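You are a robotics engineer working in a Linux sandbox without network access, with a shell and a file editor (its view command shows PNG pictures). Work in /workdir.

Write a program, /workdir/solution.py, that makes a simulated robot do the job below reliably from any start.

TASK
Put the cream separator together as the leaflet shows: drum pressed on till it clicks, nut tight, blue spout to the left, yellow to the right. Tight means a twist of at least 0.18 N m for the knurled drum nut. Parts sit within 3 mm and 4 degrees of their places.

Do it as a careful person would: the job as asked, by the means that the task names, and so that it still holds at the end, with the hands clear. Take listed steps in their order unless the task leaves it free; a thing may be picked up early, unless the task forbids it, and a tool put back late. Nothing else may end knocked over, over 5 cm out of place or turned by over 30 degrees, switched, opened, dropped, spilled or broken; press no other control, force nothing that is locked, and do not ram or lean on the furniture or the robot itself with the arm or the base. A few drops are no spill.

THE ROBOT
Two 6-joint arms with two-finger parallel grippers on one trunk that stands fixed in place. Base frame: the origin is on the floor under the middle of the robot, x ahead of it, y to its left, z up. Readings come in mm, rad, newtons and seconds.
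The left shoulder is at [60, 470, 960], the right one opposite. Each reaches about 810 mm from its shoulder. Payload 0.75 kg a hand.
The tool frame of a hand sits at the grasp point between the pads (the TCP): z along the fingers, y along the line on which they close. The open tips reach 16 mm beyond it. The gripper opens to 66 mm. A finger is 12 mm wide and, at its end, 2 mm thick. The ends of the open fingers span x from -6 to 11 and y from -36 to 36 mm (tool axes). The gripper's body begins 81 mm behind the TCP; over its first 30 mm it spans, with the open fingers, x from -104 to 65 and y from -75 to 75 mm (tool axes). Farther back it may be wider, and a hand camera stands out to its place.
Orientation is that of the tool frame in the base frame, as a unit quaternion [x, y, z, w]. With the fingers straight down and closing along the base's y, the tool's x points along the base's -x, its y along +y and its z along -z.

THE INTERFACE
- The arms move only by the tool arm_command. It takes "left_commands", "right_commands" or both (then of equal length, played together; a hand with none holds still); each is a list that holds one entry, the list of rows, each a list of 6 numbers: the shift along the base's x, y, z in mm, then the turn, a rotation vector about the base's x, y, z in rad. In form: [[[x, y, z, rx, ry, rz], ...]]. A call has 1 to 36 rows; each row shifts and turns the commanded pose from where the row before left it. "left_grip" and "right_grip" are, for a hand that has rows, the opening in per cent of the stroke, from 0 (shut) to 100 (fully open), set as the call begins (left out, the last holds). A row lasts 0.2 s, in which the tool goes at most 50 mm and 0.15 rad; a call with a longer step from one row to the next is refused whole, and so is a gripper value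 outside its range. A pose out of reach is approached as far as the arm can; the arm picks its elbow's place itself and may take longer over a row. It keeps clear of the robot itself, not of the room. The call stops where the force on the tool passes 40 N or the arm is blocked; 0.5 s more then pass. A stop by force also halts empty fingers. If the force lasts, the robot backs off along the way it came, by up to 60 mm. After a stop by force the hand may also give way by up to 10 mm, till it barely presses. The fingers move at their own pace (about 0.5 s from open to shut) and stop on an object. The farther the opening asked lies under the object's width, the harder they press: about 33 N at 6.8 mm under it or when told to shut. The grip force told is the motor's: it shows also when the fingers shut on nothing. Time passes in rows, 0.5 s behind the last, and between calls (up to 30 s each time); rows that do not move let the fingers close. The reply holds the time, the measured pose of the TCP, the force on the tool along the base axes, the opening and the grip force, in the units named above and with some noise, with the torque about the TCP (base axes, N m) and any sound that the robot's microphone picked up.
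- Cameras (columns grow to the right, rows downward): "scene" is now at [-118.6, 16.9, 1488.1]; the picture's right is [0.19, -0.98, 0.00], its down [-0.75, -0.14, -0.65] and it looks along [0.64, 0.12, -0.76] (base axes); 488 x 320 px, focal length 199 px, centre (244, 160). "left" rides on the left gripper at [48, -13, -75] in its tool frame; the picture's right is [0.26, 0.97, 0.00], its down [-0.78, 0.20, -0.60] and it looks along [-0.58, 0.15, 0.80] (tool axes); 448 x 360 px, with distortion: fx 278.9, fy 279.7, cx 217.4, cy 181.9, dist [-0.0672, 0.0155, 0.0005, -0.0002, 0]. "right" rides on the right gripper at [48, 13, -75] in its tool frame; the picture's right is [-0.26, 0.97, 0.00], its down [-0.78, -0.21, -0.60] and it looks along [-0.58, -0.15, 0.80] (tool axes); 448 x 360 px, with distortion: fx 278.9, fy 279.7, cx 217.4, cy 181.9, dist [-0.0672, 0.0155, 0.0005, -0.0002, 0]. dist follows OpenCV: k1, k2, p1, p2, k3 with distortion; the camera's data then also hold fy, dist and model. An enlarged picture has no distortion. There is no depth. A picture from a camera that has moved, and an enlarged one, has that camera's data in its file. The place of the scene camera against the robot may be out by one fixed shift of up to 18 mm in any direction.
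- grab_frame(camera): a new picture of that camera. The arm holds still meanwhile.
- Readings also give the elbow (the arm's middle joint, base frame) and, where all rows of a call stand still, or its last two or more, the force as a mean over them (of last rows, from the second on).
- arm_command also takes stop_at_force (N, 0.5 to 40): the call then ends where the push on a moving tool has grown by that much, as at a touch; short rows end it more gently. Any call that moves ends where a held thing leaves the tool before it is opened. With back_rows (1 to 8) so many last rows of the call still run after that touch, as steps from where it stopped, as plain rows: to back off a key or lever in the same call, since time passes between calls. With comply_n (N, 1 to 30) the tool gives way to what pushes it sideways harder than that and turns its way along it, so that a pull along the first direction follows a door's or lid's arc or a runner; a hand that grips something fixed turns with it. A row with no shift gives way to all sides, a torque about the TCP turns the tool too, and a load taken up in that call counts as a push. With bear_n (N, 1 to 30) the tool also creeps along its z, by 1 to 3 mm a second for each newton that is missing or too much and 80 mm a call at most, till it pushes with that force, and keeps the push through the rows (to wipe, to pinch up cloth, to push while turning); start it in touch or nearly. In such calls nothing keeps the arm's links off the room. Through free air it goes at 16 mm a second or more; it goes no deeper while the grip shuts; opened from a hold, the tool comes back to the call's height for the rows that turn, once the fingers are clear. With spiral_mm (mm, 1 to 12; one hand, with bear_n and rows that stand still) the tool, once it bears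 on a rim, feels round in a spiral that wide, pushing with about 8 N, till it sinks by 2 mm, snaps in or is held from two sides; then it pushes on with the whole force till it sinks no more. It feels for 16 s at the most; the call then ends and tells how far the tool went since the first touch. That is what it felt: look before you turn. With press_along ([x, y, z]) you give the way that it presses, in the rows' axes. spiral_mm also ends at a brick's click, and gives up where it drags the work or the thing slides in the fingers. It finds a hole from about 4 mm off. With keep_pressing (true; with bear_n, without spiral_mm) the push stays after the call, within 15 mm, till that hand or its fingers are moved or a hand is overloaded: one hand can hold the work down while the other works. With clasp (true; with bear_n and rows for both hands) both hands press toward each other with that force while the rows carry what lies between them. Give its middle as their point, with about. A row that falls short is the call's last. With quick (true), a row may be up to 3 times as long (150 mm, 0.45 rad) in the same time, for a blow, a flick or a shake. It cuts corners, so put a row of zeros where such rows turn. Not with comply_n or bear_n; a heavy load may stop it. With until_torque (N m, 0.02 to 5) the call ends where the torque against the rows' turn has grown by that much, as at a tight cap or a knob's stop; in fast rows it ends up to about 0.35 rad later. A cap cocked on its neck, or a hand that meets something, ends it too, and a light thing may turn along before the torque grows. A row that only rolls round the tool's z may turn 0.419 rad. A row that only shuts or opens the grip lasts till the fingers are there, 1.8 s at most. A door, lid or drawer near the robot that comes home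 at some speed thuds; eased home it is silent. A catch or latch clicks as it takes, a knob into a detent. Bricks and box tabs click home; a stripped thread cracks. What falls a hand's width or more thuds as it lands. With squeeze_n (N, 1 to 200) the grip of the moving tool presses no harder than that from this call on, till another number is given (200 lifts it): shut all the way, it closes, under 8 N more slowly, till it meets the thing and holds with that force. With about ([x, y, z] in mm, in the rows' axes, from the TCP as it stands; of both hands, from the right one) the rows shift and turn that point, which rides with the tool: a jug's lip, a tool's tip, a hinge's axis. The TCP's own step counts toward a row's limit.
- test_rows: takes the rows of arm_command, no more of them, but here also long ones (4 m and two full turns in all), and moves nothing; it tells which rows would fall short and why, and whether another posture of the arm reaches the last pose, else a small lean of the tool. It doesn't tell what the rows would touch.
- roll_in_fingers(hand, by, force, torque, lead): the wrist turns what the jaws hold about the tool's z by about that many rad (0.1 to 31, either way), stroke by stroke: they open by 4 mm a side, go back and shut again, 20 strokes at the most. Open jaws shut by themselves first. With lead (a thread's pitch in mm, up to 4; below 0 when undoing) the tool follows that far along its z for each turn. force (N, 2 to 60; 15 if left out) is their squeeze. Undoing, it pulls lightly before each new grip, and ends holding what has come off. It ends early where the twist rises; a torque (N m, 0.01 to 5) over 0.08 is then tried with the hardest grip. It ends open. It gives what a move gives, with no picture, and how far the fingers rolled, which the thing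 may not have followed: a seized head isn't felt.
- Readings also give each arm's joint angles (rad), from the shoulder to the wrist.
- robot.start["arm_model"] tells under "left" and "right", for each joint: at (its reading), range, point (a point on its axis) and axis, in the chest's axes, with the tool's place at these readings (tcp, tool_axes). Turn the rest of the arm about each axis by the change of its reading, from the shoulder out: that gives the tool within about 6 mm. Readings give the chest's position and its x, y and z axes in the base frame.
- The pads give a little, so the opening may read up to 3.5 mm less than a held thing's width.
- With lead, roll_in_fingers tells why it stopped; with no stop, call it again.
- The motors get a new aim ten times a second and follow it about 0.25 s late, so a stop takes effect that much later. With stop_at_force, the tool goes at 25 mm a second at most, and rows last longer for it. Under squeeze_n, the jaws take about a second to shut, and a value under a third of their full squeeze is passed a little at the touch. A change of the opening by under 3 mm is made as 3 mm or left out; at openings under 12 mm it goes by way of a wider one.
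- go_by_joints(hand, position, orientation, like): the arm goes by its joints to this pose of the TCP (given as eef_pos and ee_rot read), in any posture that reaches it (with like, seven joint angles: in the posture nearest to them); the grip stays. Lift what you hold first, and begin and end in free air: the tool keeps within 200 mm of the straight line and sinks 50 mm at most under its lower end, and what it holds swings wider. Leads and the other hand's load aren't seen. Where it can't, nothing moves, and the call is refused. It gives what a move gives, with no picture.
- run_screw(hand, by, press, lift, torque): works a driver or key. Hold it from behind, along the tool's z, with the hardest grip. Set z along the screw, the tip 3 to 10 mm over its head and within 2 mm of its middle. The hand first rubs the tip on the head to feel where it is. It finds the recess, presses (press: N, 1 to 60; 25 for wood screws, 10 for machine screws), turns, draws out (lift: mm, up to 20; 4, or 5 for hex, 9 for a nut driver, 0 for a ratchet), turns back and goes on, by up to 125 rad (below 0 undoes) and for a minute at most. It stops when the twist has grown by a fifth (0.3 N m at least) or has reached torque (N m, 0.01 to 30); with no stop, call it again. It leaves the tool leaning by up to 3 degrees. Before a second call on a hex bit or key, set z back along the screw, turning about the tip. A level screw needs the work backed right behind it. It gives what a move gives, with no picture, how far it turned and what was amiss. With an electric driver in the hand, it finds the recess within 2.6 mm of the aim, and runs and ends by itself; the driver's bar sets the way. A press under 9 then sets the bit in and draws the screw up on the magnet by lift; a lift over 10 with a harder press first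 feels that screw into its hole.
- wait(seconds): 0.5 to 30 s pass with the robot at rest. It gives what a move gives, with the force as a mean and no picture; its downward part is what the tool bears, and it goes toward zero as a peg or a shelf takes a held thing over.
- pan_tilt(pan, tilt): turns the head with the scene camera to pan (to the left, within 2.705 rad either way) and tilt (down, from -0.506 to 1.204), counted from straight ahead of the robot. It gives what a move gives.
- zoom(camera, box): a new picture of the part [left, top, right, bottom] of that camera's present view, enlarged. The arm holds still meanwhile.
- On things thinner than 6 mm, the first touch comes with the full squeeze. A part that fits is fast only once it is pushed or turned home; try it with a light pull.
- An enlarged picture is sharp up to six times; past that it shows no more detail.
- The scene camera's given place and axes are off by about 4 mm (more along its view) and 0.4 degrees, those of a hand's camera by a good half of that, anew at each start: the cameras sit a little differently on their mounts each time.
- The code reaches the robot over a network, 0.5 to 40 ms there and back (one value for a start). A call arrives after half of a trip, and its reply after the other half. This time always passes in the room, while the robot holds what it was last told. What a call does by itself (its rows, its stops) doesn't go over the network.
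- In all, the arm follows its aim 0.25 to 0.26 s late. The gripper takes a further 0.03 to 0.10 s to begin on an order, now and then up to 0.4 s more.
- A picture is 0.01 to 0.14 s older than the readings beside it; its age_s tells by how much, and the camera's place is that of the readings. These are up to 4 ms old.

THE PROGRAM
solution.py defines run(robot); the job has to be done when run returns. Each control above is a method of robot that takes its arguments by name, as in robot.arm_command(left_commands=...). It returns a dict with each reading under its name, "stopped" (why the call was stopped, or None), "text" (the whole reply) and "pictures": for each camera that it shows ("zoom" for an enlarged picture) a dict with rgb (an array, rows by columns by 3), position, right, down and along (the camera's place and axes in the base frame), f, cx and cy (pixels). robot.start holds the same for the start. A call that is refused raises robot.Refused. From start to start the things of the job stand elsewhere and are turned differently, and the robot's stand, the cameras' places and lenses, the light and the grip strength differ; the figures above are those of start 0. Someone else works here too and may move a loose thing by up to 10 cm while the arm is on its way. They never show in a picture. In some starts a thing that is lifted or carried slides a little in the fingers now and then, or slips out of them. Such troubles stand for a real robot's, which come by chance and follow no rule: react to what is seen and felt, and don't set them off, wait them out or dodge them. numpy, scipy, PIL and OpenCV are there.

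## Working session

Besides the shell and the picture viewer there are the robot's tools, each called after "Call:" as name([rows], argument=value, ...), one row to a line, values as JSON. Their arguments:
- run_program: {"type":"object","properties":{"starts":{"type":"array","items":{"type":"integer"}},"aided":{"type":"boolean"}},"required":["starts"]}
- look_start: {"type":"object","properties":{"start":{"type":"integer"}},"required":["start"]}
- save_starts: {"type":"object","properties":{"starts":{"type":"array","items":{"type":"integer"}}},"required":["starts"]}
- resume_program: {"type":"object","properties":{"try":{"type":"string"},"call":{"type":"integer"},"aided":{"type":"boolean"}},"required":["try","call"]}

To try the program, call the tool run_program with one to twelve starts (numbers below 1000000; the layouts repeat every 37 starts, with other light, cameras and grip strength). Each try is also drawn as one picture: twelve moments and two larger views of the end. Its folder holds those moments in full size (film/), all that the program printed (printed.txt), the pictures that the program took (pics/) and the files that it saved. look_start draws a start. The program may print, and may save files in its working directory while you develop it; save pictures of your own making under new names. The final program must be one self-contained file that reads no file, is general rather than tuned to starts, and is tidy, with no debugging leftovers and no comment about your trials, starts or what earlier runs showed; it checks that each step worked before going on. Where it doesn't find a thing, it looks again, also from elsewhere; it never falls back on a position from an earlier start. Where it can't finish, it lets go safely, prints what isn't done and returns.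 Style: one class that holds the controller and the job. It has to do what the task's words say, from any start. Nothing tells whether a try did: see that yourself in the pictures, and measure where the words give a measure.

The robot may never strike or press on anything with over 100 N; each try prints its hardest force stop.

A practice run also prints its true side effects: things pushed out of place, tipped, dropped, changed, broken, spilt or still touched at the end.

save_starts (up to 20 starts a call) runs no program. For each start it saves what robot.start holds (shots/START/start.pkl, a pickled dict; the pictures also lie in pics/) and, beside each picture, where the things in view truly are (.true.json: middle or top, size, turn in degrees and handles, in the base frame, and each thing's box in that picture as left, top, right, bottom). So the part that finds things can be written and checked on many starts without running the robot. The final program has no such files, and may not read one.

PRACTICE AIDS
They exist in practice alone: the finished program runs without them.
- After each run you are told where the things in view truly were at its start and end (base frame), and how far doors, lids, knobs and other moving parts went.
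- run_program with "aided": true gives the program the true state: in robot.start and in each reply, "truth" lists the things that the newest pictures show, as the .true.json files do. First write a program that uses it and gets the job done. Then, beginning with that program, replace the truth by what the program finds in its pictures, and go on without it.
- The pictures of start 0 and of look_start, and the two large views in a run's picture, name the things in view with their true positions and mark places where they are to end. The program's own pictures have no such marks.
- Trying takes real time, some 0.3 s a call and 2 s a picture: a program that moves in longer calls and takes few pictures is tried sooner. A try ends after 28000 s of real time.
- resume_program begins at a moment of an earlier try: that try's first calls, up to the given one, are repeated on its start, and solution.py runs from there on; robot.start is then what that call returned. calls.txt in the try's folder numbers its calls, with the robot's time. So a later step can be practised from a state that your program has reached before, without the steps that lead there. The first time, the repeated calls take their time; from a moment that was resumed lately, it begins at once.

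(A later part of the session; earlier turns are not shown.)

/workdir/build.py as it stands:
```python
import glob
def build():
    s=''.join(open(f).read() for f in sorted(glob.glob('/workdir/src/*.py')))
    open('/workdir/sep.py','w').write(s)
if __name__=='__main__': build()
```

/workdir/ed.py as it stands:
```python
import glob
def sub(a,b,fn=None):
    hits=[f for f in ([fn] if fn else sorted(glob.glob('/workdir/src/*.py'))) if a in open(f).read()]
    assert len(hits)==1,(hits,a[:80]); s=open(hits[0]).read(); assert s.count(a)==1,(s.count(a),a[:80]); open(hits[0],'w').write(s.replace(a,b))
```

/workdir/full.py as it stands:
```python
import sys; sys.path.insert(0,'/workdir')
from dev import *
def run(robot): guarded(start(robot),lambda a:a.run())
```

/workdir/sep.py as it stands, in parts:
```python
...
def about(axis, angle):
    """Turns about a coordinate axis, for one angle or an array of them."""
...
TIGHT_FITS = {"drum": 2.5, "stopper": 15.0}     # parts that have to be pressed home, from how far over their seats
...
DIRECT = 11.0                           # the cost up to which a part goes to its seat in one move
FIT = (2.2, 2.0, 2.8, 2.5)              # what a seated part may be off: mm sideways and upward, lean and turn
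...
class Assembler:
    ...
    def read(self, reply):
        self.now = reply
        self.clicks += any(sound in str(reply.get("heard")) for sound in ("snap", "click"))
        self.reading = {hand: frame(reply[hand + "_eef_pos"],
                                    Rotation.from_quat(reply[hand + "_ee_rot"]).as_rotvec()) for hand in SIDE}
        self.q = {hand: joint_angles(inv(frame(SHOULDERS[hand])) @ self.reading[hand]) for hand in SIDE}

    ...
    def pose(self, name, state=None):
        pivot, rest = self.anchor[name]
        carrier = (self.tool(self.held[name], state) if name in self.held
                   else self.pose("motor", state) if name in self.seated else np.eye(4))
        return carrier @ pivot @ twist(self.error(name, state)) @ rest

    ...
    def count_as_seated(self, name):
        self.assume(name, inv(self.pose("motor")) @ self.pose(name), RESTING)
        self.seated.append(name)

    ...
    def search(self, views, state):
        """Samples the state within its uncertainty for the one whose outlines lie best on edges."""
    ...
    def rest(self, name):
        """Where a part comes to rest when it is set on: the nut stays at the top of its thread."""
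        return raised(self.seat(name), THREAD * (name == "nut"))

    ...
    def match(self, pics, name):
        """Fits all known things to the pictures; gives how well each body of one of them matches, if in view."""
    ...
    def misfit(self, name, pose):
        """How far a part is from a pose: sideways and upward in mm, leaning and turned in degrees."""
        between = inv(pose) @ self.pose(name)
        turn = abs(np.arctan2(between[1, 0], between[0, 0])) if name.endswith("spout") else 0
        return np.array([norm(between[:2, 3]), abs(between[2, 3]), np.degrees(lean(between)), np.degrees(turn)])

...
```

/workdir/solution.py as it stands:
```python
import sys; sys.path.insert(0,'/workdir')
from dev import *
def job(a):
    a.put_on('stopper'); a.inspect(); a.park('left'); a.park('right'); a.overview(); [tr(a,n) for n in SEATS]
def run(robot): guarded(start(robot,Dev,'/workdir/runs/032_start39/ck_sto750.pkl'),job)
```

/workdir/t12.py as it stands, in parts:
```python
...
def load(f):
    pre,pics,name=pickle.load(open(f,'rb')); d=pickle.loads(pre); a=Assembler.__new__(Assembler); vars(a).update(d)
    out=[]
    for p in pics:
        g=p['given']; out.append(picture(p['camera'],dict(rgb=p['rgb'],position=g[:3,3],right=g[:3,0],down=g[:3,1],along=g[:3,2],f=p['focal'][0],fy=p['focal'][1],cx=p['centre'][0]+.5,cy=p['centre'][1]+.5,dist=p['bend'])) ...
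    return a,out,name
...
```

```bash
cd /workdir && cat > t19.py <<'E'
import re,glob,sys,collections,numpy as np
D=collections.defaultdict(list)
for f in sorted(glob.glob('runs/0[23][0-9]_*/log.txt')):
    if int(f[5:8])<int(sys.argv[1]): continue
    for l in open(f):
        m=re.search(r'match (.*?) q([\d./]+) (.*) \((\S+) (\S+) (\S+) tilt.*err\[\s*(\S+)\s+(\S+)\s+(\S+?)\s*\]',l)
        if not m: continue
        n=m[1]; p=np.array([float(m[i]) for i in(4,5,6)]); e=np.array([float(m[i]) for i in(7,8,9)])
        cams=''.join(c for c in 'SLR' if c+':' in m[3])
        if np.hypot(*p[:2])<5 and p[2]>90 and np.abs(e).max()<3.5 and len(cams)==3: D[n].append(e)
for n,v in D.items():
    v=np.array(v); print(f'{n:14s}{len(v):4d}',v.mean(0).round(2),v.std(0).round(2))
E
python t19.py 29; cat t12.py; cat src/c_pictures.py
```

```text
drum            34 [ 0.09 -0.02  0.73] [0.41 0.29 0.34]
cone            38 [ 0.08 -0.1   0.18] [0.41 0.4  0.59]
cover           38 [ 0.22 -0.05  0.43] [0.33 0.33 0.26]
nut             23 [ 0.06 -0.15  0.09] [0.4  0.32 0.39]
yellow spout    32 [-0.17 -0.05  0.03] [0.39 0.38 0.37]
chamber         33 [-0.03  0.05 -0.37] [0.66 0.44 0.5 ]
float           25 [0.08 0.16 0.31] [0.72 0.55 0.49]
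bowl            30 [-0.12  0.18 -0.04] [0.84 0.37 0.55]
stopper        223 [-0.98  0.74  0.28] [1.69 1.16 0.9 ]
blue spout      24 [-0.03 -0.15  0.  ] [0.67 0.41 0.74]
"""finder terms on logged overviews"""
from off import *
import os
def load(f):
    pre,pics,name=pickle.load(open(f,'rb')); d=pickle.loads(pre); a=Assembler.__new__(Assembler); vars(a).update(d)
    out=[]
    for p in pics:
        g=p['given']; out.append(picture(p['camera'],dict(rgb=p['rgb'],position=g[:3,3],right=g[:3,0],down=g[:3,1],along=g[:3,2],f=p['focal'][0],fy=p['focal'][1],cx=p['centre'][0]+.5,cy=p['centre'][1]+.5,dist=p['bend'])))
    return a,out,name
if __name__=='__main__':
  name=sys.argv[1]
  for f in sorted(glob.glob('runs/0[23]*/ov/0010.pkl')):
    s=int(f.split('start')[1].split('/')[0]); a,pics,_=load(f); pic=pics[0]; a.match(pics,'motor'); th=things(s)
    if name not in th: continue
    o=np.array([*th['motor']['centre'][:2],758])-a.pose('motor')[:3,3]
    P=true_pose(name,th[name]); P[:3,3]-=o
    a.assume(name,P,(3,3,.3,.003,.003,0)); v=a.views(pics,[name],a.state)
    if not v: print(f,'hidden'); continue
    st=a.search(v,a.state); v=a.views(pics,[name],st); st,_=a.refine(v,st)
    c=a.colour(pic,name,st)-a.colour(pic,'board',st); cm=a.colour_match(pic,name,st); a.forget(name)
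    m=a.pose('board')[:2,3]; pr=a.proposals(pic,name,TURNS[:1],m-(215,530),m+(310,530)); rank=[i for i,(sp,_) in enumerate(pr) if norm(sp[:2]-P[:2,3])<10]
    print(f.split('/')[1],'q',[round(x.quality,2) for x in v],[len(x.points) for x in v],'col',c,'cm %.2f'%cm,'rank',rank,'tilt',th[name]['tilt'])
# ---------------------------------------------------------------- pictures

def picture(camera, shot):
    """A camera's picture with its lens data and a field that holds the direction of its edges."""
    given = frame(shot["position"], Rotation.from_matrix(
        np.c_[shot["right"], shot["down"], shot["along"]]).as_rotvec())
    rgb = np.ascontiguousarray(shot["rgb"][..., :3])
    tones = np.sqrt(rgb.astype(np.float32) / 255 + 0.02)
    tones = cv2.GaussianBlur(2 * tones - tones.mean(2, keepdims=True), (0, 0), 0.8)
    smooth = cv2.GaussianBlur(tones, (0, 0), 0.6)
    slope = (cv2.Sobel(smooth, -1, 1, 0) + 1j * cv2.Sobel(smooth, -1, 0, 1)) / 8
    field = (slope ** 2).sum(2)
    power, across = abs(field), np.angle(field) / 2
    rows, columns = np.indices(power.shape, np.float32)
    noise = np.sqrt(np.median(power[power > 0])) if power.any() else 1.0
    for side in (1, -1):
        field *= power >= cv2.remap(power, columns + side * np.cos(across), rows + side * np.sin(across),
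                                    cv2.INTER_LINEAR)
    return Record(camera=camera, given=given, rgb=rgb, tones=tones, noise=noise, blurred={},
                  field=(field / (power + (4 * noise) ** 2)).astype(np.complex64),
                  size=np.array(power.shape[::-1]), bend=shot.get("dist", (0, 0))[:2],
                  focal=np.array([shot["f"], shot.get("fy", shot["f"])]),
                  centre=np.array([shot["cx"], shot["cy"]]) - 0.5)


def project(pic, points):
    flat = points[..., :2] / np.maximum(points[..., 2:], 1)
    square = np.minimum((flat ** 2).sum(-1, keepdims=True), 2)
    return flat * (1 + pic.bend[0] * square + pic.bend[1] * square ** 2) * pic.focal + pic.centre


def in_picture(pic, points):
    pixels = project(pic, points)
    return (points[:, 2] > 25) & ((pixels > 3) & (pixels < pic.size - 4)).all(1)


def trace(pic, camera, points, tangents):
    """Pixels of outline points, the outline's normals there, and the pixels' rate per mm of shift."""
    local = moved(inv(camera), points)
    pixels = project(pic, local)
    rates = np.stack([project(pic, local + 0.01 * axis) - pixels for axis in camera[:3, :3]], -1) / 0.01
    along = unit((rates @ tangents[..., None])[..., 0])
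    return pixels, along[:, ::-1] * (1, -1), rates


def agreement(pic, pixels, normals, blur):
    """How well edges run along outlines, summed over their points; pixels is points x 2 x trials."""
    if blur not in pic.blurred:
        pairs = pic.field.view(np.float32).reshape(pic.field.shape + (2,))
        field = (cv2.GaussianBlur(pairs, (0, 0), blur) * np.float32(2.5 * blur)).view(np.complex64)[..., 0]
        field[[0, -1]] = field[:, [0, -1]] = 0
        pic.blurred[blur] = (field / np.maximum(abs(field), 1)).ravel()
    columns, rows = ((pixels[:, k] + 0.5).astype(np.int32).clip(0, pic.size[k] - 1) for k in (0, 1))
    wanted = ((normals[:, 0] - 1j * normals[:, 1]) ** 2).astype(np.complex64)
    return (wanted @ pic.blurred[blur][rows * pic.size[0] + columns]).real


def nearest_edges(pic, pixels, normals, reach):
    """The distance along each normal to the likeliest edge, and how clear that edge is."""
    offsets = np.arange(-int(reach) - 2, int(reach) + 2.01, 0.5)
    line = pixels[:, None] + offsets[:, None] * normals[:, None]
    aside = 1.5 * normals[:, None, ::-1] * (1, -1)
    before, middle, after = (cv2.remap(pic.tones, (line + k * aside).astype(np.float32), None, cv2.INTER_LINEAR,
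                                       borderMode=cv2.BORDER_REPLICATE) for k in (-1, 0, 1))
    profile = (before + middle + after) / 3
    slope = norm(profile[:, 2:] - profile[:, :-2], axis=2)
    left, peak, right, offsets = slope[:, :-2], slope[:, 1:-1], slope[:, 2:], offsets[2:-2]
    crosswise = norm(after - before, axis=2)[:, 2:-2] / 3
    clear = peak / (peak + 4 * pic.noise) * (
        (peak >= left) & (peak > right) & (peak > 2.5 * pic.noise) & (peak > 2 * crosswise))
    best = np.arange(len(pixels)), (clear * np.exp(-(offsets / reach) ** 2)).argmax(1)
    shift = 0.25 * (left[best] - right[best]) / (left[best] - 2 * peak[best] + right[best] - 1e-9)
    return offsets[best[1]] + shift.clip(-0.25, 0.25), clear[best]


def unhidden(points, eye, obstacles):
    seen = np.ones(len(points), bool)
    for body, to_body, margin in obstacles:
        if seen.any():
            seen[seen] = ~hides(body, moved(to_body, points[seen]), moved(to_body, eye), margin)
    return seen


def as_obstacles(bodies, pose):
    return [(body, inv(pose @ body.place), 0.0) for body in bodies]


def visible_outline(pic, camera, bodies, pose, obstacles, spacing=5):
    """The outline points of a part that a camera sees, and their tangents, in the part's axes."""
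    eye, found = moved(inv(pose), camera[:3, 3]), []
    for body in bodies:
        step = spacing * norm(eye - moved(body.place, body.centre)) / pic.focal[0]
        points, tangents, normals = outline(body, moved(inv(body.place), eye), step)
        found.append(np.c_[moved(body.place, points), tangents @ body.place[:3, :3].T,
                           moved(body.place, points + 0.4 * normals)])
    found = np.vstack(found)
    found = found[in_picture(pic, moved(inv(camera) @ pose, found[:, :3]))]
    found = found[unhidden(moved(pose, found[:, 6:]), camera[:3, 3], obstacles)]
    return found[:, :3], found[:, 3:6]
```

```bash
cd /workdir && cat > t20.py <<'E'
from t12 import *
import re
res=[]
for f in sorted(glob.glob('runs/0[23][0-9]_*/log.txt')):
    if int(f[5:8])<29: continue
    L=open(f).read().split('\n')
    for i,l in enumerate(L):
        m=re.match(r'TRANSFER (blue spout|yellow spout|chamber|float|bowl) True \[',l)
        if not m: continue
        n=m[1]; tag=L[i-1].split()[0]
        if 'match' not in L[i-1]: continue
        t=re.search(r'\[(.*?)\]',L[i+1]); 
        if not t: continue
        t=np.array(t[1].split(),float)
        try: a,pics,_=load(f[:-7]+f'ov/{tag}.pkl')
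        except Exception as e: print(e); continue
        a.match(pics,n); p0=(a.pose(n)-a.pose('motor'))[:3,3]
        rows=np.arange(a.slot[n].start,a.slot[n].stop)[2:5]
        miss=np.r_[SEATS[n]-p0[2],np.cross(a.pose(n)[:3,2],UP)[:2]]
        gain=a.cov[:,rows]@inv(a.cov[np.ix_(rows,rows)]+np.diag((0.1,0.002,0.002))**2); sd=np.sqrt(np.diag(a.cov)[a.slot[n]][:3])
        a.state=a.state+gain@miss; p1=(a.pose(n)-a.pose('motor'))[:3,3]
        print(f[5:16],f'{n:13s}',t,(p0-t).round(1),(p1-t).round(1),sd.round(2)); res.append(np.r_[p0-t,p1-t])
res=np.array(res); print(res.mean(0),np.sqrt((res**2).mean(0)))
E
OMP_NUM_THREADS=1 python t20.py
```

```text
029_start22 blue spout    [ -0.8  -0.  112. ] [ 0.8 -0.1 -0. ] [ 0.8 -0.2 -0. ] [0.13 0.11 0.12]
029_start22 yellow spout  [ -0.  -0. 138.] [-0.3  0.  -0.3] [-0.4  0.1 -0.1] [0.13 0.11 0.12]
029_start22 chamber       [ -0.    0.  163.9] [ 0.5 -0.2 -0.3] [ 0.3 -0.1 -0. ] [0.16 0.12 0.16]
029_start22 float         [  0.   -1.  179.5] [0.1 0.8 0.9] [0.3 0.8 0.7] [0.13 0.1  0.1 ]
029_start22 bowl          [  1.   0. 200.] [-0.7  0.2  0.5] [-0.5  0.3  0.2] [0.18 0.14 0.12]
029_start34 blue spout    [  0.   -0.3 112. ] [ 0.2 -0.2 -0.5] [ 0.  -0.1 -0.3] [0.12 0.1  0.11]
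029_start34 yellow spout  [ -1.  -0. 138.] [ 0.1 -0.2 -0.2] [ 0.  -0.2 -0.1] [0.12 0.09 0.08]
029_start34 chamber       [ -1.    0.  163.9] [ 1.   0.2 -0.2] [ 0.8  0.4 -0. ] [0.15 0.1  0.13]
029_start34 float         [ -1.   -1.  179.5] [0.6 0.  0.5] [0.6 0.  0.5] [0.13 0.09 0.1 ]
029_start34 bowl          [ -1.   0. 200.] [ 0.6  0.4 -0.1] [ 0.5  0.4 -0. ] [0.2  0.14 0.13]
029_start5/ blue spout    [ -0.3  -0.2 112. ] [-0.7 -0.  -0.1] [-0.8  0.  -0.1] [0.13 0.12 0.09]
029_start5/ yellow spout  [ -0.  -0. 138.] [-0.2  0.4 -0.1] [-0.2  0.4 -0. ] [0.12 0.09 0.08]
029_start5/ chamber       [  0.   -0.  163.9] [-0.3  0.2 -0.4] [-0.4  0.3 -0.1] [0.15 0.11 0.12]
029_start5/ float         [  1.   -2.  179.5] [0.3 0.1 0.3] [0.2 0.2 0.4] [0.13 0.1  0.1 ]
029_start5/ bowl          [ -1.   0. 200.] [ 0.8  0.1 -0.2] [ 0.6  0.1 -0.1] [0.17 0.15 0.12]
029_start9/ blue spout    [  0.   -0.3 112. ] [ 0.   0.2 -0.6] [ 0.1  0.2 -0.3] [0.12 0.1  0.1 ]
029_start9/ yellow spout  [ -0.  -0. 138.] [-0.3 -0.2 -0.4] [-0.3 -0.1 -0.2] [0.11 0.09 0.08]
029_start9/ chamber       [ -1.    0.  163.9] [ 1.  -0.6 -0.4] [ 0.8 -0.6 -0.1] [0.15 0.1  0.14]
029_start9/ float         [ -3.   -1.  179.5] [1.1 0.1 0.3] [1.1 0.1 0.4] [0.12 0.09 0.09]
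029_start9/ bowl          [  1.  -1. 200.] [ 0.2  0.6 -0.1] [ 0.2  0.6 -0. ] [0.21 0.14 0.15]
032_start39 blue spout    [  0.    0.7 112. ] [-0.9  0.  -0.2] [-0.9  0.  -0.1] [0.13 0.1  0.11]
032_start39 yellow spout  [ -0.   1. 138.] [-0.6 -0.6  0.1] [-0.7 -0.6  0. ] [0.13 0.09 0.09]
032_start39 chamber       [  1.   -0.  163.9] [-0.9 -0.2  0.1] [-1.  -0.2  0.1] [0.14 0.1  0.13]
032_start39 float         [  2.   -1.  179.5] [-1.1 -0.7  1.2] [-0.9 -0.8  0.8] [0.13 0.11 0.1 ]
032_start39 bowl          [  2.   0. 200.] [-1.2  0.3  0.4] [-1.   0.3  0.1] [0.21 0.14 0.13]
032_start42 blue spout    [  0.4   0.1 112. ] [-0.9 -0.6 -0.1] [-0.9 -0.7 -0.1] [0.13 0.1  0.09]
032_start42 yellow spout  [ -0.  -0. 138.] [ 0.  -0.1 -0.2] [-0.1 -0.  -0.1] [0.13 0.09 0.09]
032_start42 chamber       [  2.   -0.  163.9] [-1.2  0.3 -0.1] [-1.3  0.4  0. ] [0.16 0.11 0.14]
032_start42 float         [ -0.   -1.  179.5] [-0.2 -0.4  0.5] [-0.2 -0.3  0.5] [0.13 0.1  0.1 ]
032_start42 bowl          [  1.  -1. 200.] [-0.7  0.2 -0.3] [-0.9  0.2 -0.1] [0.19 0.14 0.15]
032_start57 blue spout    [  0.3   0.8 112. ] [-0.1 -0.5  0. ] [-0.2 -0.5 -0. ] [0.14 0.11 0.09]
032_start57 yellow spout  [  0.6   1.  138. ] [-0.4 -0.3 -0.1] [-0.5 -0.3 -0.1] [0.12 0.1  0.08]
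032_start57 chamber       [  1.    0.  163.9] [-0.5  0.3 -0.1] [-0.6  0.3  0. ] [0.14 0.11 0.1 ]
032_start57 float         [  2.    0.  179.5] [ 0.3 -0.3  0.7] [ 0.4 -0.3  0.6] [0.13 0.1  0.09]
032_start57 bowl          [  1.   1. 200.] [-0.3 -0.2 -0. ] [-0.3 -0.2 -0. ] [0.24 0.15 0.14]
[-0.11 -0.03  0.01 -0.15  0.    0.07] [0.65 0.35 0.39 0.63 0.37 0.28]
```

```bash
cd /workdir && PYTHONPATH=. python - <<'E'
from ed import sub
sub('''        limit, failures = DIRECT, 0
        for _ in range(9):''','''        limit, failures, leeway = DIRECT, 0, OFF_AXIS.get(name, 2.0)
        for _ in range(10):''')
sub('''            elif (self.misfit(name, self.rest(name)) < FIT).all():
                self.count_as_seated(name)
                return
''','''            elif self.sits(name, leeway):
                self.count_as_seated(name)
                return
            else:
                leeway = min(leeway + 0.3, 3.0)
''')
sub('''    def put_back(self, move):''','''    def sits(self, name, leeway):
        """Whether a part stands well in its seat, and within a leeway of the motor's axis."""
        return ((self.misfit(name, self.rest(name)) < FIT).all()
                and norm((self.pose(name) - self.pose("motor"))[:2, 3]) < leeway)

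    def put_back(self, move):''')
sub('''TURNS = about(2''','''OFF_AXIS = {"bowl": 1.4, "stopper": 3.0}        # the stopper has no play in the bowl, so that has to be well centred
TURNS = about(2''')
sub('''        middle = (self.pose("motor") + self.pose(guide))[:2, 3] / 2
''','''        middle = (self.pose(guide if name in TIGHT_FITS else "motor") + self.pose(guide))[:2, 3] / 2
''')
sub('''"""A part's place, halfway between the motor's axis and that of the part which takes it."""''','''"""A part's place: on the axis of the part which takes it or, if it has play, halfway to the motor's."""''')
E
python build.py && cp full.py solution.py
```

```text
(no output)
```

Call:
run_program(starts=[53,54,62,51], aided=true)

```text
start 53: the program ran to its end; ended at 1090 s after 810 calls; force stops 0; side effects: none; picture: runs/035_start53/film.png
truly, at the start (base frame, mm): dividing cone middle [421.0, -62.0, 775.0], turned -130.0 degrees; drum cover middle [553.0, -59.0, 780.0], turned 96.0 degrees; skim milk spout middle [598.0, -216.0, 774.0], turned -2.0 degrees; cream spout middle [440.0, -212.0, 774.0], turned 180.0 degrees; float chamber middle [420.0, 247.0, 779.0], turned -90.0 degrees; milk float middle [429.0, 349.0, 769.0], turned 164.0 degrees; separator bowl middle [585.0, 387.0, 800.0], turned -180.0 degrees; milk stopper middle [670.0, -4.0, 810.0], turned -107.0 degrees; separator drum middle [362.0, 116.0, 792.0], turned -158.0 degrees; knurled drum nut middle [490.0, -50.0, 764.0], turned -90.0 degrees; separator motor middle [565.0, 75.0, 820.0], turned -90.0 degrees; dairy board middle [515.0, 75.0, 764.0], turned -90.0 degrees
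truly, at the end (base frame, mm): skim milk spout middle [564.0, 118.0, 886.0], turned 179.0 degrees; cream spout middle [565.0, 45.0, 912.0], turned 0.0 degrees; float chamber middle [565.0, 77.0, 943.0], turned -163.0 degrees; separator bowl middle [565.0, 77.0, 1000.0], turned 99.0 degrees; milk stopper middle [723.0, -2.0, 760.0], turned -77.0 degrees
Not done: no hand can bring the stopper to its place. Still loose: stopper.

start 54: the program ran to its end; ended at 1023 s after 835 calls; force stops 0; side effects: none; picture: runs/035_start54/film.png
truly, at the start (base frame, mm): dividing cone middle [350.0, 38.0, 775.0], turned -90.0 degrees; drum cover middle [350.0, -48.0, 780.0], turned -90.0 degrees; skim milk spout middle [555.0, -165.0, 774.0], turned 0.0 degrees; cream spout middle [362.0, -193.0, 774.0], turned -65.0 degrees; float chamber middle [361.0, 299.0, 779.0], turned -164.0 degrees; milk float middle [351.0, 415.0, 769.0], turned 95.0 degrees; separator bowl middle [625.0, 361.0, 800.0], turned -90.0 degrees; milk stopper middle [704.0, 273.0, 759.0], turned -68.0 degrees; separator drum middle [312.0, 134.0, 792.0], turned -84.0 degrees; knurled drum nut middle [454.0, -36.0, 764.0], turned -112.0 degrees; separator motor middle [515.0, 75.0, 820.0], turned -90.0 degrees; dairy board middle [465.0, 75.0, 764.0], turned -90.0 degrees
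truly, at the end (base frame, mm): skim milk spout middle [512.0, 116.0, 886.0], turned 179.0 degrees; cream spout middle [512.0, 43.0, 912.0], turned 0.0 degrees; float chamber middle [513.0, 75.0, 943.0], turned -112.0 degrees; separator bowl middle [513.0, 75.0, 1000.0], turned -142.0 degrees; milk stopper middle [514.0, 75.0, 1018.0], turned -88.0 degrees; scrap tray middle [435.0, 745.0, 764.0], turned -90.0 degrees
The separator is put together.

start 62: the program ran to its end; ended at 1359 s after 1082 calls; force stops 0; side effects: none; picture: runs/035_start62/film.png
truly, at the start (base frame, mm): dividing cone middle [350.0, -162.0, 775.0], turned -90.0 degrees; drum cover middle [350.0, -248.0, 780.0], turned -90.0 degrees; skim milk spout middle [555.0, -365.0, 774.0], turned 0.0 degrees; cream spout middle [351.0, -416.0, 774.0], turned -20.0 degrees; float chamber middle [370.0, 47.0, 779.0], turned -90.0 degrees; milk float middle [321.0, 171.0, 769.0], turned 133.0 degrees; separator bowl middle [530.0, 173.0, 800.0], turned -90.0 degrees; milk stopper middle [483.0, 43.0, 767.0], turned -94.0 degrees; separator drum middle [350.0, -75.0, 792.0], turned -90.0 degrees; knurled drum nut middle [440.0, -250.0, 764.0], turned -90.0 degrees; separator motor middle [515.0, -125.0, 820.0], turned -90.0 degrees; dairy board middle [465.0, -125.0, 764.0], turned -90.0 degrees
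truly, at the end (base frame, mm): skim milk spout middle [513.0, -85.0, 886.0], turned 179.0 degrees; cream spout middle [511.0, -160.0, 912.0], turned -1.0 degrees; float chamber middle [512.0, -128.0, 943.0], turned -123.0 degrees; separator bowl middle [512.0, -129.0, 1000.0], turned -110.0 degrees; milk stopper middle [513.0, -129.0, 1018.0], turned -90.0 degrees; scrap tray middle [435.0, 545.0, 764.0], turned -90.0 degrees; brass thumb nut middle [340.0, 680.0, 758.0], turned -90.0 degrees; roller guard middle [340.0, 768.0, 754.0], turned -90.0 degrees
The separator is put together.

start 51: the program ran to its end; ended at 987 s after 754 calls; force stops 0; side effects: none; picture: runs/035_start51/film.png
truly, at the start (base frame, mm): dividing cone middle [350.0, -62.0, 775.0], turned -90.0 degrees; drum cover middle [332.0, -148.0, 780.0], turned -21.0 degrees; skim milk spout middle [555.0, -265.0, 774.0], turned 0.0 degrees; cream spout middle [387.0, -323.0, 774.0], turned -27.0 degrees; float chamber middle [370.0, 147.0, 779.0], turned -90.0 degrees; milk float middle [385.0, 289.0, 769.0], turned 160.0 degrees; separator bowl middle [637.0, 217.0, 799.0], turned -140.0 degrees; milk stopper middle [652.0, 38.0, 802.0], turned -167.0 degrees; separator drum middle [317.0, 15.0, 792.0], turned -176.0 degrees; knurled drum nut middle [412.0, -179.0, 764.0], turned -74.0 degrees; separator motor middle [515.0, -25.0, 820.0], turned -90.0 degrees; dairy board middle [465.0, -25.0, 764.0], turned -90.0 degrees
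truly, at the end (base frame, mm): skim milk spout middle [514.0, 14.0, 886.0], turned 179.0 degrees; cream spout middle [513.0, -59.0, 912.0], turned 0.0 degrees; float chamber middle [513.0, -26.0, 943.0], turned -109.0 degrees; separator bowl middle [513.0, -25.0, 1000.0], turned 169.0 degrees; milk stopper middle [513.0, -25.0, 1018.0], turned -89.0 degrees; scrap tray middle [435.0, 645.0, 764.0], turned -90.0 degrees; brass thumb nut middle [340.0, 780.0, 758.0], turned -90.0 degrees
The separator is put together.
```

```bash
cd /workdir; cat ev.sh; ./ev.sh 035_start53 170
```

```text
#!/bin/bash
# events of a run folder
grep -v -E "^  [0-9]+ (drive . [0-9]+ miss|grip)|^ [0-9]+b* match|CHECKPOINT|^STROKE|^TRUE|find .*err" /workdir/runs/$1/log.txt | cut -c1-${2:-150}
 10 find leaflet 6.2 4s (236.0 -285.9 -7.5 tilt 30.1 -2.8 yaw -4.8) 
PLAN stopper None
PLAN stopper right w12 tilt 65->65 final False cost 20.6 2.5s
 51 LOWER False
 53 PUT_BACK None
TRANSFER stopper False 
 63 ASTRAY ['stopper'] []
 70 ASTRAY ['stopper'] []
PLAN drum left w14 tilt 30->30 final True cost 1.1 0.0s
   !101 arm_command None heard: snap
 101 PRESS True
TRANSFER drum True [0.15 0.41 0.18 0.  ]
PLAN cone left w22 tilt 30->30 final True cost 0.5 0.0s
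TRANSFER cone True [0.68 0.5  0.25 0.  ]
PLAN cover right w35 tilt 52->52 final True cost 3.7 0.0s
TRANSFER cover True [0.3  0.32 0.41 0.  ]
PLAN nut left w29 tilt 37->38 final True cost 0.8 0.0s
TRANSFER nut True [0.18 0.09 0.23 0.  ]
HEADING -0.3
PLAN stopper None
PLAN stopper None
PLAN blue spout right w3 tilt 8->8 final False cost 9.0 0.5s
TRANSFER blue spout True 
PLAN blue spout left w3 tilt 30->30 final True cost 0.5 0.1s
TRANSFER blue spout True [0.37 0.53 0.32 0.23]
PLAN yellow spout right w50 tilt 8->8 final False cost 9.0 0.7s
TRANSFER yellow spout True 
PLAN yellow spout left w50 tilt 30->30 final True cost 0.5 0.1s
TRANSFER yellow spout True [0.72 0.23 0.08 0.03]
PLAN chamber left w3 tilt 23->23 final True cost 1.0 0.1s
TRANSFER chamber True [0.86 0.16 0.15 0.  ]
PLAN float left w43 tilt 30->30 final True cost 1.4 0.1s
TRANSFER float True [0.72 0.01 0.12 0.  ]
PLAN bowl left w4 tilt 30->30 final True cost 0.8 0.1s
   !716 arm_command stopped in row 5 (left hand): the held thing left the tool; the commanded pose is now the measured one stopped in row 5 (left hand): the held thing le
  716 drive l 31 FAILED miss [33.8 307.9 -108.6|-0.7 1.1 -7.6] F [-4 -1 -1] w0.0 
 716 TRAVEL False
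 716 BRING False
 716 PUT_BACK None
TRANSFER bowl False 
 724 ASTRAY ['bowl'] []
 731 ASTRAY ['bowl'] []
PLAN bowl left w4 tilt 30->30 final True cost 0.8 0.1s
 767 LOWER False
TRANSFER bowl True [0.81 0.24 0.09 0.  ]
PLAN stopper None
 806 find stopper 0.0 5s  
PLAN stopper None
END calls 810 real 2507s sim 1087s cpu 102s {'pan_tilt': (1, 1), 'zoom': (283, 123), 'arm_command': (437, 2205), 'grab_frame': (75, 39), 'wait': (14, 20)}
```

```bash
cd /workdir && sed -n 1,75p runs/035_start53/log.txt | cut -c1-230; grep -n -A40 "PLAN bowl" runs/035_start53/log.txt | head -60 | cut -c1-200
```

```text
  1 drive l 1 miss [0.7 0.3 0.2|0.0 0.0 0.1] F [2 0 3] w65.9 
  2 drive r 1 miss [-0.2 0.5 -0.4|-0.4 -0.0 0.0] F [3 0 2] w65.9 
 10 find motor 9.5 2s (0.0 0.0 0.0 tilt -0.1 0.0) err[-0.1  0.   0.2] tt0
 0010 match motor q0.89 S:mot89/311 (0.0 0.0 0.0 tilt 0.0 0.0) err[0.  0.  0.2] tt0
 10 find leaflet 6.2 4s (236.0 -285.9 -7.5 tilt 30.1 -2.8 yaw -4.8) 
 10 find bowl 7.3 2s (19.4 311.8 0.0 tilt -0.2 -0.1) err[-0.8 -0.3  0. ] tt0
 10 find yellow spout 9.8 4s (-125.6 -320.8 0.1 tilt -0.1 0.1 yaw 179.8) err[-0.5 -0.8  0.1] tt0
 10 find blue spout 9.8 5s (34.0 -252.1 0.1 tilt -0.1 0.2 yaw -2.0) err[-0.4 -1.3  0.3] tt0
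 10 find chamber 9.1 2s (-145.6 172.3 -0.0 tilt -0.0 0.0) err[-0.6  0.3  0.1] tt0
 10 find drum 3.4 1s (-203.0 41.3 -0.0 tilt 0.0 0.0) err[-0.   0.4  0.5] tt0
 10 find cover 4.4 1s (-12.0 -134.6 0.0 tilt 0.0 0.0) err[-0.  -0.6  0.1] tt0
 10 find cone 3.6 1s (-144.4 -137.3 -0.1 tilt 0.0 0.0) err[-0.4 -0.2 -0.1] tt0
 10 find float 4.3 1s (-136.2 274.5 0.0 tilt -0.0 -0.0) err[-0.2  0.5  0.6] tt0
 10 find nut 2.5 1s (-74.8 -125.5 -0.0 tilt 0.0 -0.0) err[ 0.3 -0.5 -0. ] tt0
 10 find stopper 3.5 18s (104.8 -79.6 0.0 tilt -0.0 -0.0 yaw 71.0) err[-0.2 -0.6  0.1] tt0
  11 drive l 3 miss [0.7 -0.4 -1.6|0.3 -0.1 -0.1] F [-6  5 -3] w65.9 
 0012 match motor q0.81 L:mot81/237 (0.0 0.0 0.0 tilt 0.0 0.0) err[0.  0.  0.2] tt0
  13 drive l 3 miss [-1.0 0.4 1.2|0.1 0.1 0.0] F [ 4 -6  1] w65.9 
 0014 match motor q0.75 L:mot75/197 (0.0 0.0 0.0 tilt 0.0 0.0) err[0.  0.  0.2] tt0
  15 drive l 3 miss [0.0 -0.2 1.2|0.4 -0.3 0.2] F [ 5 -2  0] w65.9 
 0016 match motor q0.74 L:mot74/159 (0.0 0.0 0.0 tilt 0.0 0.0) err[0.  0.  0.2] tt0
  17 drive l 3 miss [0.3 -1.7 -0.6|-0.1 0.1 -0.3] F [3 1 2] w65.9 
  18 drive r 3 miss [-0.1 -0.0 -3.0|-0.3 -0.0 -0.0] F [-6 -8 -2] w65.9 
 0019 match motor q0.51 R:mot51/250,hol16,bow34,cha36,dru25,cov36,nut29 (0.0 0.0 0.0 tilt 0.0 0.0) err[0.  0.  0.2] tt0
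  20 drive r 3 miss [1.6 -0.7 -2.2|-0.1 -0.3 -0.2] F [ 8  6 -1] w65.9 
 0021 match motor q0.70 R:mot70/160 (0.0 0.0 0.0 tilt 0.0 0.0) err[0.  0.  0.2] tt0
  22 drive r 3 miss [-0.4 -0.9 -0.3|-0.1 0.5 0.1] F [ -4 -11  -2] w65.9 
 0023 match motor q0.63 R:mot63/190,cha41 (0.0 0.0 0.0 tilt 0.0 0.0) err[0.  0.  0.2] tt0
  24 drive r 3 miss [0.9 1.7 -0.5|-0.0 0.0 0.0] F [3 1 2] w65.9 
PLAN stopper None
PLAN stopper right w12 tilt 65->65 final False cost 20.6 2.5s
CHECKPOINT sto30 call 31
  32 grip r 46 -> 46.0 f0.0
  33 drive r 3 miss [2.4 -1.6 1.9|0.2 -0.2 -0.1] F [-4 -3  4] w46.0 
 0034 match stopper q1.00/0.74 R:sto100/21,sto74/70 (104.6 -79.5 -0.1 tilt -0.3 0.0 yaw 70.6) err[-0.7 -0.5  0. ] tt0
  35 drive r 4 miss [2.8 -2.1 1.2|-0.1 -0.1 -0.1] F [-5 -3  4] w46.0 
 0036 match stopper q0.97/0.66 R:sto97/24,sto66/70 (104.6 -79.6 -0.2 tilt -0.3 0.2 yaw 70.6) err[-0.7 -0.4 -0.1] tt0
  37 drive r 3 miss [-0.1 -1.0 -0.0|-0.2 -0.2 -0.3] F [-6 -2  4] w46.0 
 0038 match stopper q0.95/0.63 R:sto95/29,sto63/80 (104.6 -79.7 -0.2 tilt -0.3 0.0 yaw 70.6) err[-0.7 -0.6 -0.1] tt0
  39 grip r 0 -> 10.8 f33.4
  40 drive r 2 miss [-0.6 0.2 -5.2|-0.4 0.2 0.2] F [ 6  2 -6] w10.8 
 0041 match stopper q0.87/0.49 R:sto87/29,sto49/20 (105.3 -79.1 9.5 tilt -0.2 0.8 yaw 46.9) err[-0.9 -1.3  0.6] tt2
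 0041b match stopper q0.87/0.48 R:sto87/30,sto48/20 (105.0 -79.4 9.3 tilt -0.0 1.0 yaw 47.2) err[-1.  -1.5  0.4] tt2
  42 drive r 26 miss [2.7 -0.6 2.9|0.6 -0.2 -0.2] F [-7 -4  2] w10.6 
  43 drive r 1 miss [2.8 0.0 2.6|0.9 0.1 -0.5] F [5 3 5] w10.6 
  44 drive r 1 miss [1.5 1.0 2.9|0.6 -0.4 -0.2] F [ 7  3 -1] w10.6 
  45 drive r 1 miss [0.5 0.4 2.9|0.5 -0.3 0.0] F [2 0 3] w10.6 
  46 drive r 1 miss [0.5 0.3 2.9|0.4 -0.3 0.1] F [-5 -4  3] w10.6 
 0048 match stopper q0.42/0.40 S:sto38/82,sto23/21 R:bow48,sto52/31,sto59/19 (-166.4 -63.6 15.6 tilt 0.4 0.6 yaw 120.2) err[ 2.  -3.1 15.7] tt0
 0048b match stopper q0.30/0.20 S:sto22/84,sto39/20 R:bow49,dru50,sto58/25,sto9/35 (-166.6 -63.0 13.7 tilt 0.3 0.5 yaw 120.1) err[ 1.7 -2.6 13.8] tt0
  49 drive r 3 miss [1.9 1.1 14.9|1.3 0.2 -0.4] F [-3 -4 17] w10.8 {'push': 4, 'learn': False}
 0051 match stopper q0.18/0.40 S:sto21/82,sto46/21 R:sto10/29,sto30/14 (-164.9 -57.0 14.4 tilt 0.0 -0.8 yaw 119.7) err[ 2.1  0.2 14.4] tt3
 0051b match stopper q0.42/0.35 S:sto38/82,sto44/23 R:dru40,sto54/29,sto11/8 (-166.4 -59.4 13.4 tilt 0.8 1.9 yaw 118.1) err[ 1.3  0.3 13.4] tt3
 51 LOWER False
  52 drive r 22 miss [-2.5 -0.0 -1.1|-0.4 -0.0 0.4] F [-5 -2  3] w10.8 
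  53 drive r 2 miss [1.0 1.9 12.5|0.4 -0.7 -0.1] F [-4 -2 12] w10.8 {'push': 3, 'learn': False}
 53 PUT_BACK None
  54 grip r 46 -> 46.0 f0.0
  55 drive r 6 miss [-0.6 0.6 -4.6|-0.1 0.2 0.0] F [ 6  5 -4] w46.0 
 0057 match stopper q0.13/0.25 S:sto20/67,sto0/29 R:sto0/32,sto35/72 (106.3 -76.5 12.3 tilt -0.9 -0.1 yaw 46.7) err[-52.5   1.4  62.4] tt95
 0057b match stopper q0.13/0.32 S:sto20/67,sto6/30 R:sto0/31,sto44/68 (108.8 -77.1 11.3 tilt -0.5 -0.1 yaw 40.8) err[-49.6   0.9  61.4] tt95
TRANSFER stopper False 
TRUE stopper [158.  -78.  -50.1] yaw -76.0 tilt 95 foot [-12.  17.] motor [565.0, 75.0, 820.0] -90.0
 63 ASTRAY ['stopper'] []
  64 drive r 3 miss [1.6 -2.7 -0.4|-0.6 0.5 -0.5] F [3 0 2] w46.0 
 70 ASTRAY ['stopper'] []
 70 find stopper 2.6 7s (110.2 -91.7 3.2 tilt 75.2 14.1 yaw 104.1) err[ 2.6 -1.  -2.7] tt95
PLAN drum left w14 tilt 30->30 final True cost 1.1 0.0s
CHECKPOINT dru70 call 71
  72 grip l 34 -> 34.0 f0.0
  73 drive l 6 miss [1.8 -0.7 -0.6|0.2 0.3 -0.0] F [ 1 -1  2] w34.0 
 0074 match drum q0.68 L:dru68/264 (-203.4 41.0 0.2 tilt 0.0 0.1) err[-0.4  0.   0.7] tt0
  75 drive l 4 miss [0.8 1.2 -0.6|0.2 0.3 -0.0] F [-2  4  2] w34.0 
 0076 match drum q0.66 L:dru66/278 (-203.8 40.8 0.3 tilt 0.1 0.1) err[-0.8 -0.1  0.8] tt0
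  77 drive l 2 miss [-0.7 0.7 -0.9|0.0 0.1 -0.1] F [-2  4  2] w34.0 
639:PLAN bowl left w4 tilt 30->30 final True cost 0.8 0.1s
640-CHECKPOINT bow703 call 704
641-  705 drive r 3 miss [0.8 -1.2 0.5|0.1 0.2 -0.4] F [ 3 -1  2] w64.6 
642-  706 grip l 30 -> 30.2 f0.1
643-  707 drive l 9 miss [2.1 1.1 2.3|0.2 -0.2 -0.2] F [ 1 -1  2] w30.2 
644- 0708 match bowl q0.83 L:bow83/112 (19.7 309.8 0.0 tilt -0.1 0.0) err[-0.4 -1.2  0. ] tt0
645-  709 drive l 4 miss [-1.0 1.0 0.5|-0.1 0.3 -0.1] F [-6 -1  1] w30.2 
646- 0710 match bowl q0.81 L:bow81/119 (19.7 309.5 0.0 tilt -0.1 0.1) err[-0.3 -1.4  0. ] tt0
647-  711 drive l 3 miss [0.8 0.2 -0.6|0.1 0.2 -0.0] F [-5 -1  2] w30.2 
648- 0712 match bowl q0.76 L:bow76/112 (19.8 309.3 0.0 tilt -0.1 0.1) err[-0.2 -1.6  0. ] tt0
649-  713 grip l 0 -> 2.3 f32.4
650-  714 drive l 2 miss [-1.7 1.6 -8.4|0.7 1.0 -0.3] F [-1  0 -5] w2.3 
651- 0715 match bowl q0.78 L:bow78/92 (22.2 309.2 5.9 tilt 1.1 0.6) err[ 0.1 -2.3 -0.1] tt1
652-   !716 arm_command stopped in row 5 (left hand): the held thing left the tool; the commanded pose is now the measured one stopped in row 5 (left hand): the held thing left the tool; the commanded
653-  716 drive l 31 FAILED miss [33.8 307.9 -108.6|-0.7 1.1 -7.6] F [-4 -1 -1] w0.0 
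654- 716 TRAVEL False
655- 716 BRING False
656- 716 PUT_BACK None
657-  717 grip l 30 -> 30.0 f0.1
658-  718 drive l 6 miss [1.8 0.9 -2.1|-0.1 -0.1 0.1] F [7 1 0] w30.0 
659-TRANSFER bowl False 
660-TRUE bowl [ 19. 325.   0.] yaw 178.0 tilt 0 foot [ 0. 84.] motor [565.0, 77.0, 820.0] -90.0
661- 724 ASTRAY ['bowl'] []
662-  725 drive l 3 miss [-0.3 2.0 -0.6|0.1 -0.3 0.1] F [3 0 3] w30.0 
663- 731 ASTRAY ['bowl'] []
664- 731 find bowl 7.1 1s (18.6 324.9 0.0 tilt -0.1 -0.1) err[-0.5 -0.2  0. ] tt0
665:PLAN bowl left w4 tilt 30->30 final True cost 0.8 0.1s
666-CHECKPOINT bow731 call 732
667-  733 drive l 6 miss [-0.4 -2.1 0.5|-0.1 -0.2 -0.1] F [1 0 2] w30.0 
668- 0734 match bowl q0.79 L:bow79/187 (18.5 324.7 0.0 tilt -0.0 -0.2) err[-0.5 -0.5  0. ] tt0
669-  735 drive l 4 miss [-1.6 -1.3 -1.3|0.0 0.1 -0.2] F [-6  2  2] w30.0 
670- 0736 match bowl q0.69 L:bow69/164 (18.4 324.2 0.1 tilt -0.0 -0.1) err[-0.6 -0.9  0.1] tt0
671-  737 drive l 3 miss [-0.4 -0.1 -0.2|0.1 0.1 0.1] F [-6  2  1] w30.0 
672- 0738 match bowl q0.65 L:bow65/138 (18.4 324.2 0.1 tilt -0.0 -0.1) err[-0.6 -0.8  0.1] tt0
673-  739 grip l 0 -> 2.7 f33.1
674-  740 drive l 2 miss [-1.7 0.6 -7.8|0.0 0.9 0.7] F [-1  0 -5] w2.7 
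675- 0741 match bowl q0.67 L:bow67/91 (15.5 321.0 2.8 tilt 0.3 2.2) err[-0.3 -0.4  0.8] tt2
676-  742 drive l 21 miss [-2.2 -0.7 -0.6|-0.0 0.3 0.2] F [-2  1 -2] w2.7 
677-  743 drive r 3 miss [-0.3 -1.6 0.3|-0.2 0.0 -0.3] F [-7 -2 -2] w64.6 
678-  744 drive l 1 miss [-1.4 -0.6 -3.6|0.4 0.4 0.1] F [ 8 -7  0] w2.7 
679-  745 drive l 1 miss [-0.0 -1.1 -2.3|0.0 -0.0 0.2] F [ 7 -6  0] w2.7 
680-  746 drive l 1 miss [-0.7 0.3 -1.9|0.2 0.3 0.1] F [ 0 -1 -6] w2.7 
681-  747 drive l 1 miss [-1.1 0.5 0.7|0.2 0.2 -0.1] F [-3  2 -5] w2.7 
682-  748 drive l 1 miss [-0.2 -0.1 0.5|-0.0 -0.0 -0.1] F [ 3 -3 -1] w2.7 
683- 0751 match bowl q0.37 S:mot42,sto34,bow56/194 L:bow30/101 R:cha45,bow25/249 (-1.8 1.2 210.0 tilt 0.5 -0.4) err[-1.4 -0.1  2. ] tt2
684- 0751b match bowl q0.73 S:mot42,sto34,bow75/194 L:bow82/76 R:cha45,bow68/246 (-1.4 -0.2 208.5 tilt 1.8 0.8) err[-0.1 -0.6  0.5] tt2
685-  752 drive l 1 miss [0.8 -0.0 -3.8|0.1 0.5 -0.4] F [10 -7  1] w2.7 
686-  753 drive l 1 miss [1.1 0.4 -2.3|0.4 -0.0 0.1] F [ 9 -8  1] w2.7 
687-  754 drive l 1 miss [0.7 0.2 -2.2|0.2 0.0 0.2] F [ 8 -7 -1] w2.9 
688-  755 drive l 1 miss [-1.4 0.3 -2.3|0.2 0.5 0.0] F [-1  1 -6] w2.9 
689-  756 drive l 1 miss [0.0 0.1 -1.5|0.1 0.0 0.1] F [-1  0 -6] w2.9 
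690- 0759 match bowl q0.71 S:mot39,sto37,bow75/194 L:bow73/87 R:cha44,bow67/247 (0.0 0.2 209.6 tilt 0.1 -0.0) err[ 0.1 -0.8  0.6] tt0
691-  760 drive l 2 miss [-0.5 -0.9 -0.9|0.0 0.2 -0.2] F [ 3 -4  7] w2.7 {'push': 4, 'learn': False}
692- 0763 match bowl q0.33 S:mot39,sto34,yel49,bow51/165 L:bow19/83 R:bow25/209 (-0.6 -1.4 199.0 tilt 0.0 0.3) err[-0.6 -2.1 -3. ] tt2
693- 0763b match bowl q0.69 S:mot39,sto34,yel48,bow71/159 L:bow80/87 R:bow63/216 (0.8 0.7 202.1 tilt -1.7 -0.9) err[-0.5 -1.   0.1] tt2
694-  764 drive l 1 miss [-2.6 0.1 -1.3|0.1 -0.5 -0.2] F [-6  3  3] w2.5 {'push': 9, 'learn': False}
695- 0767 match bowl q0.29 S:sto32,bow52/166 L:bow12/92 R:bow18/219 (-1.3 0.7 199.9 tilt -0.4 -0.5) err[-0.6  0.3 -3.1] tt3
696- 0767b match bowl q0.67 S:sto32,bow68/165 L:bow81/94 R:bow61/216 (1.2 0.4 202.7 tilt -2.5 -0.7) err[ 0.4 -0.1 -0.3] tt3
697- 767 LOWER False
698-  768 drive l 1 miss [0.6 0.5 -3.0|0.0 0.3 0.1] F [-6  5 -6] w2.7 
```

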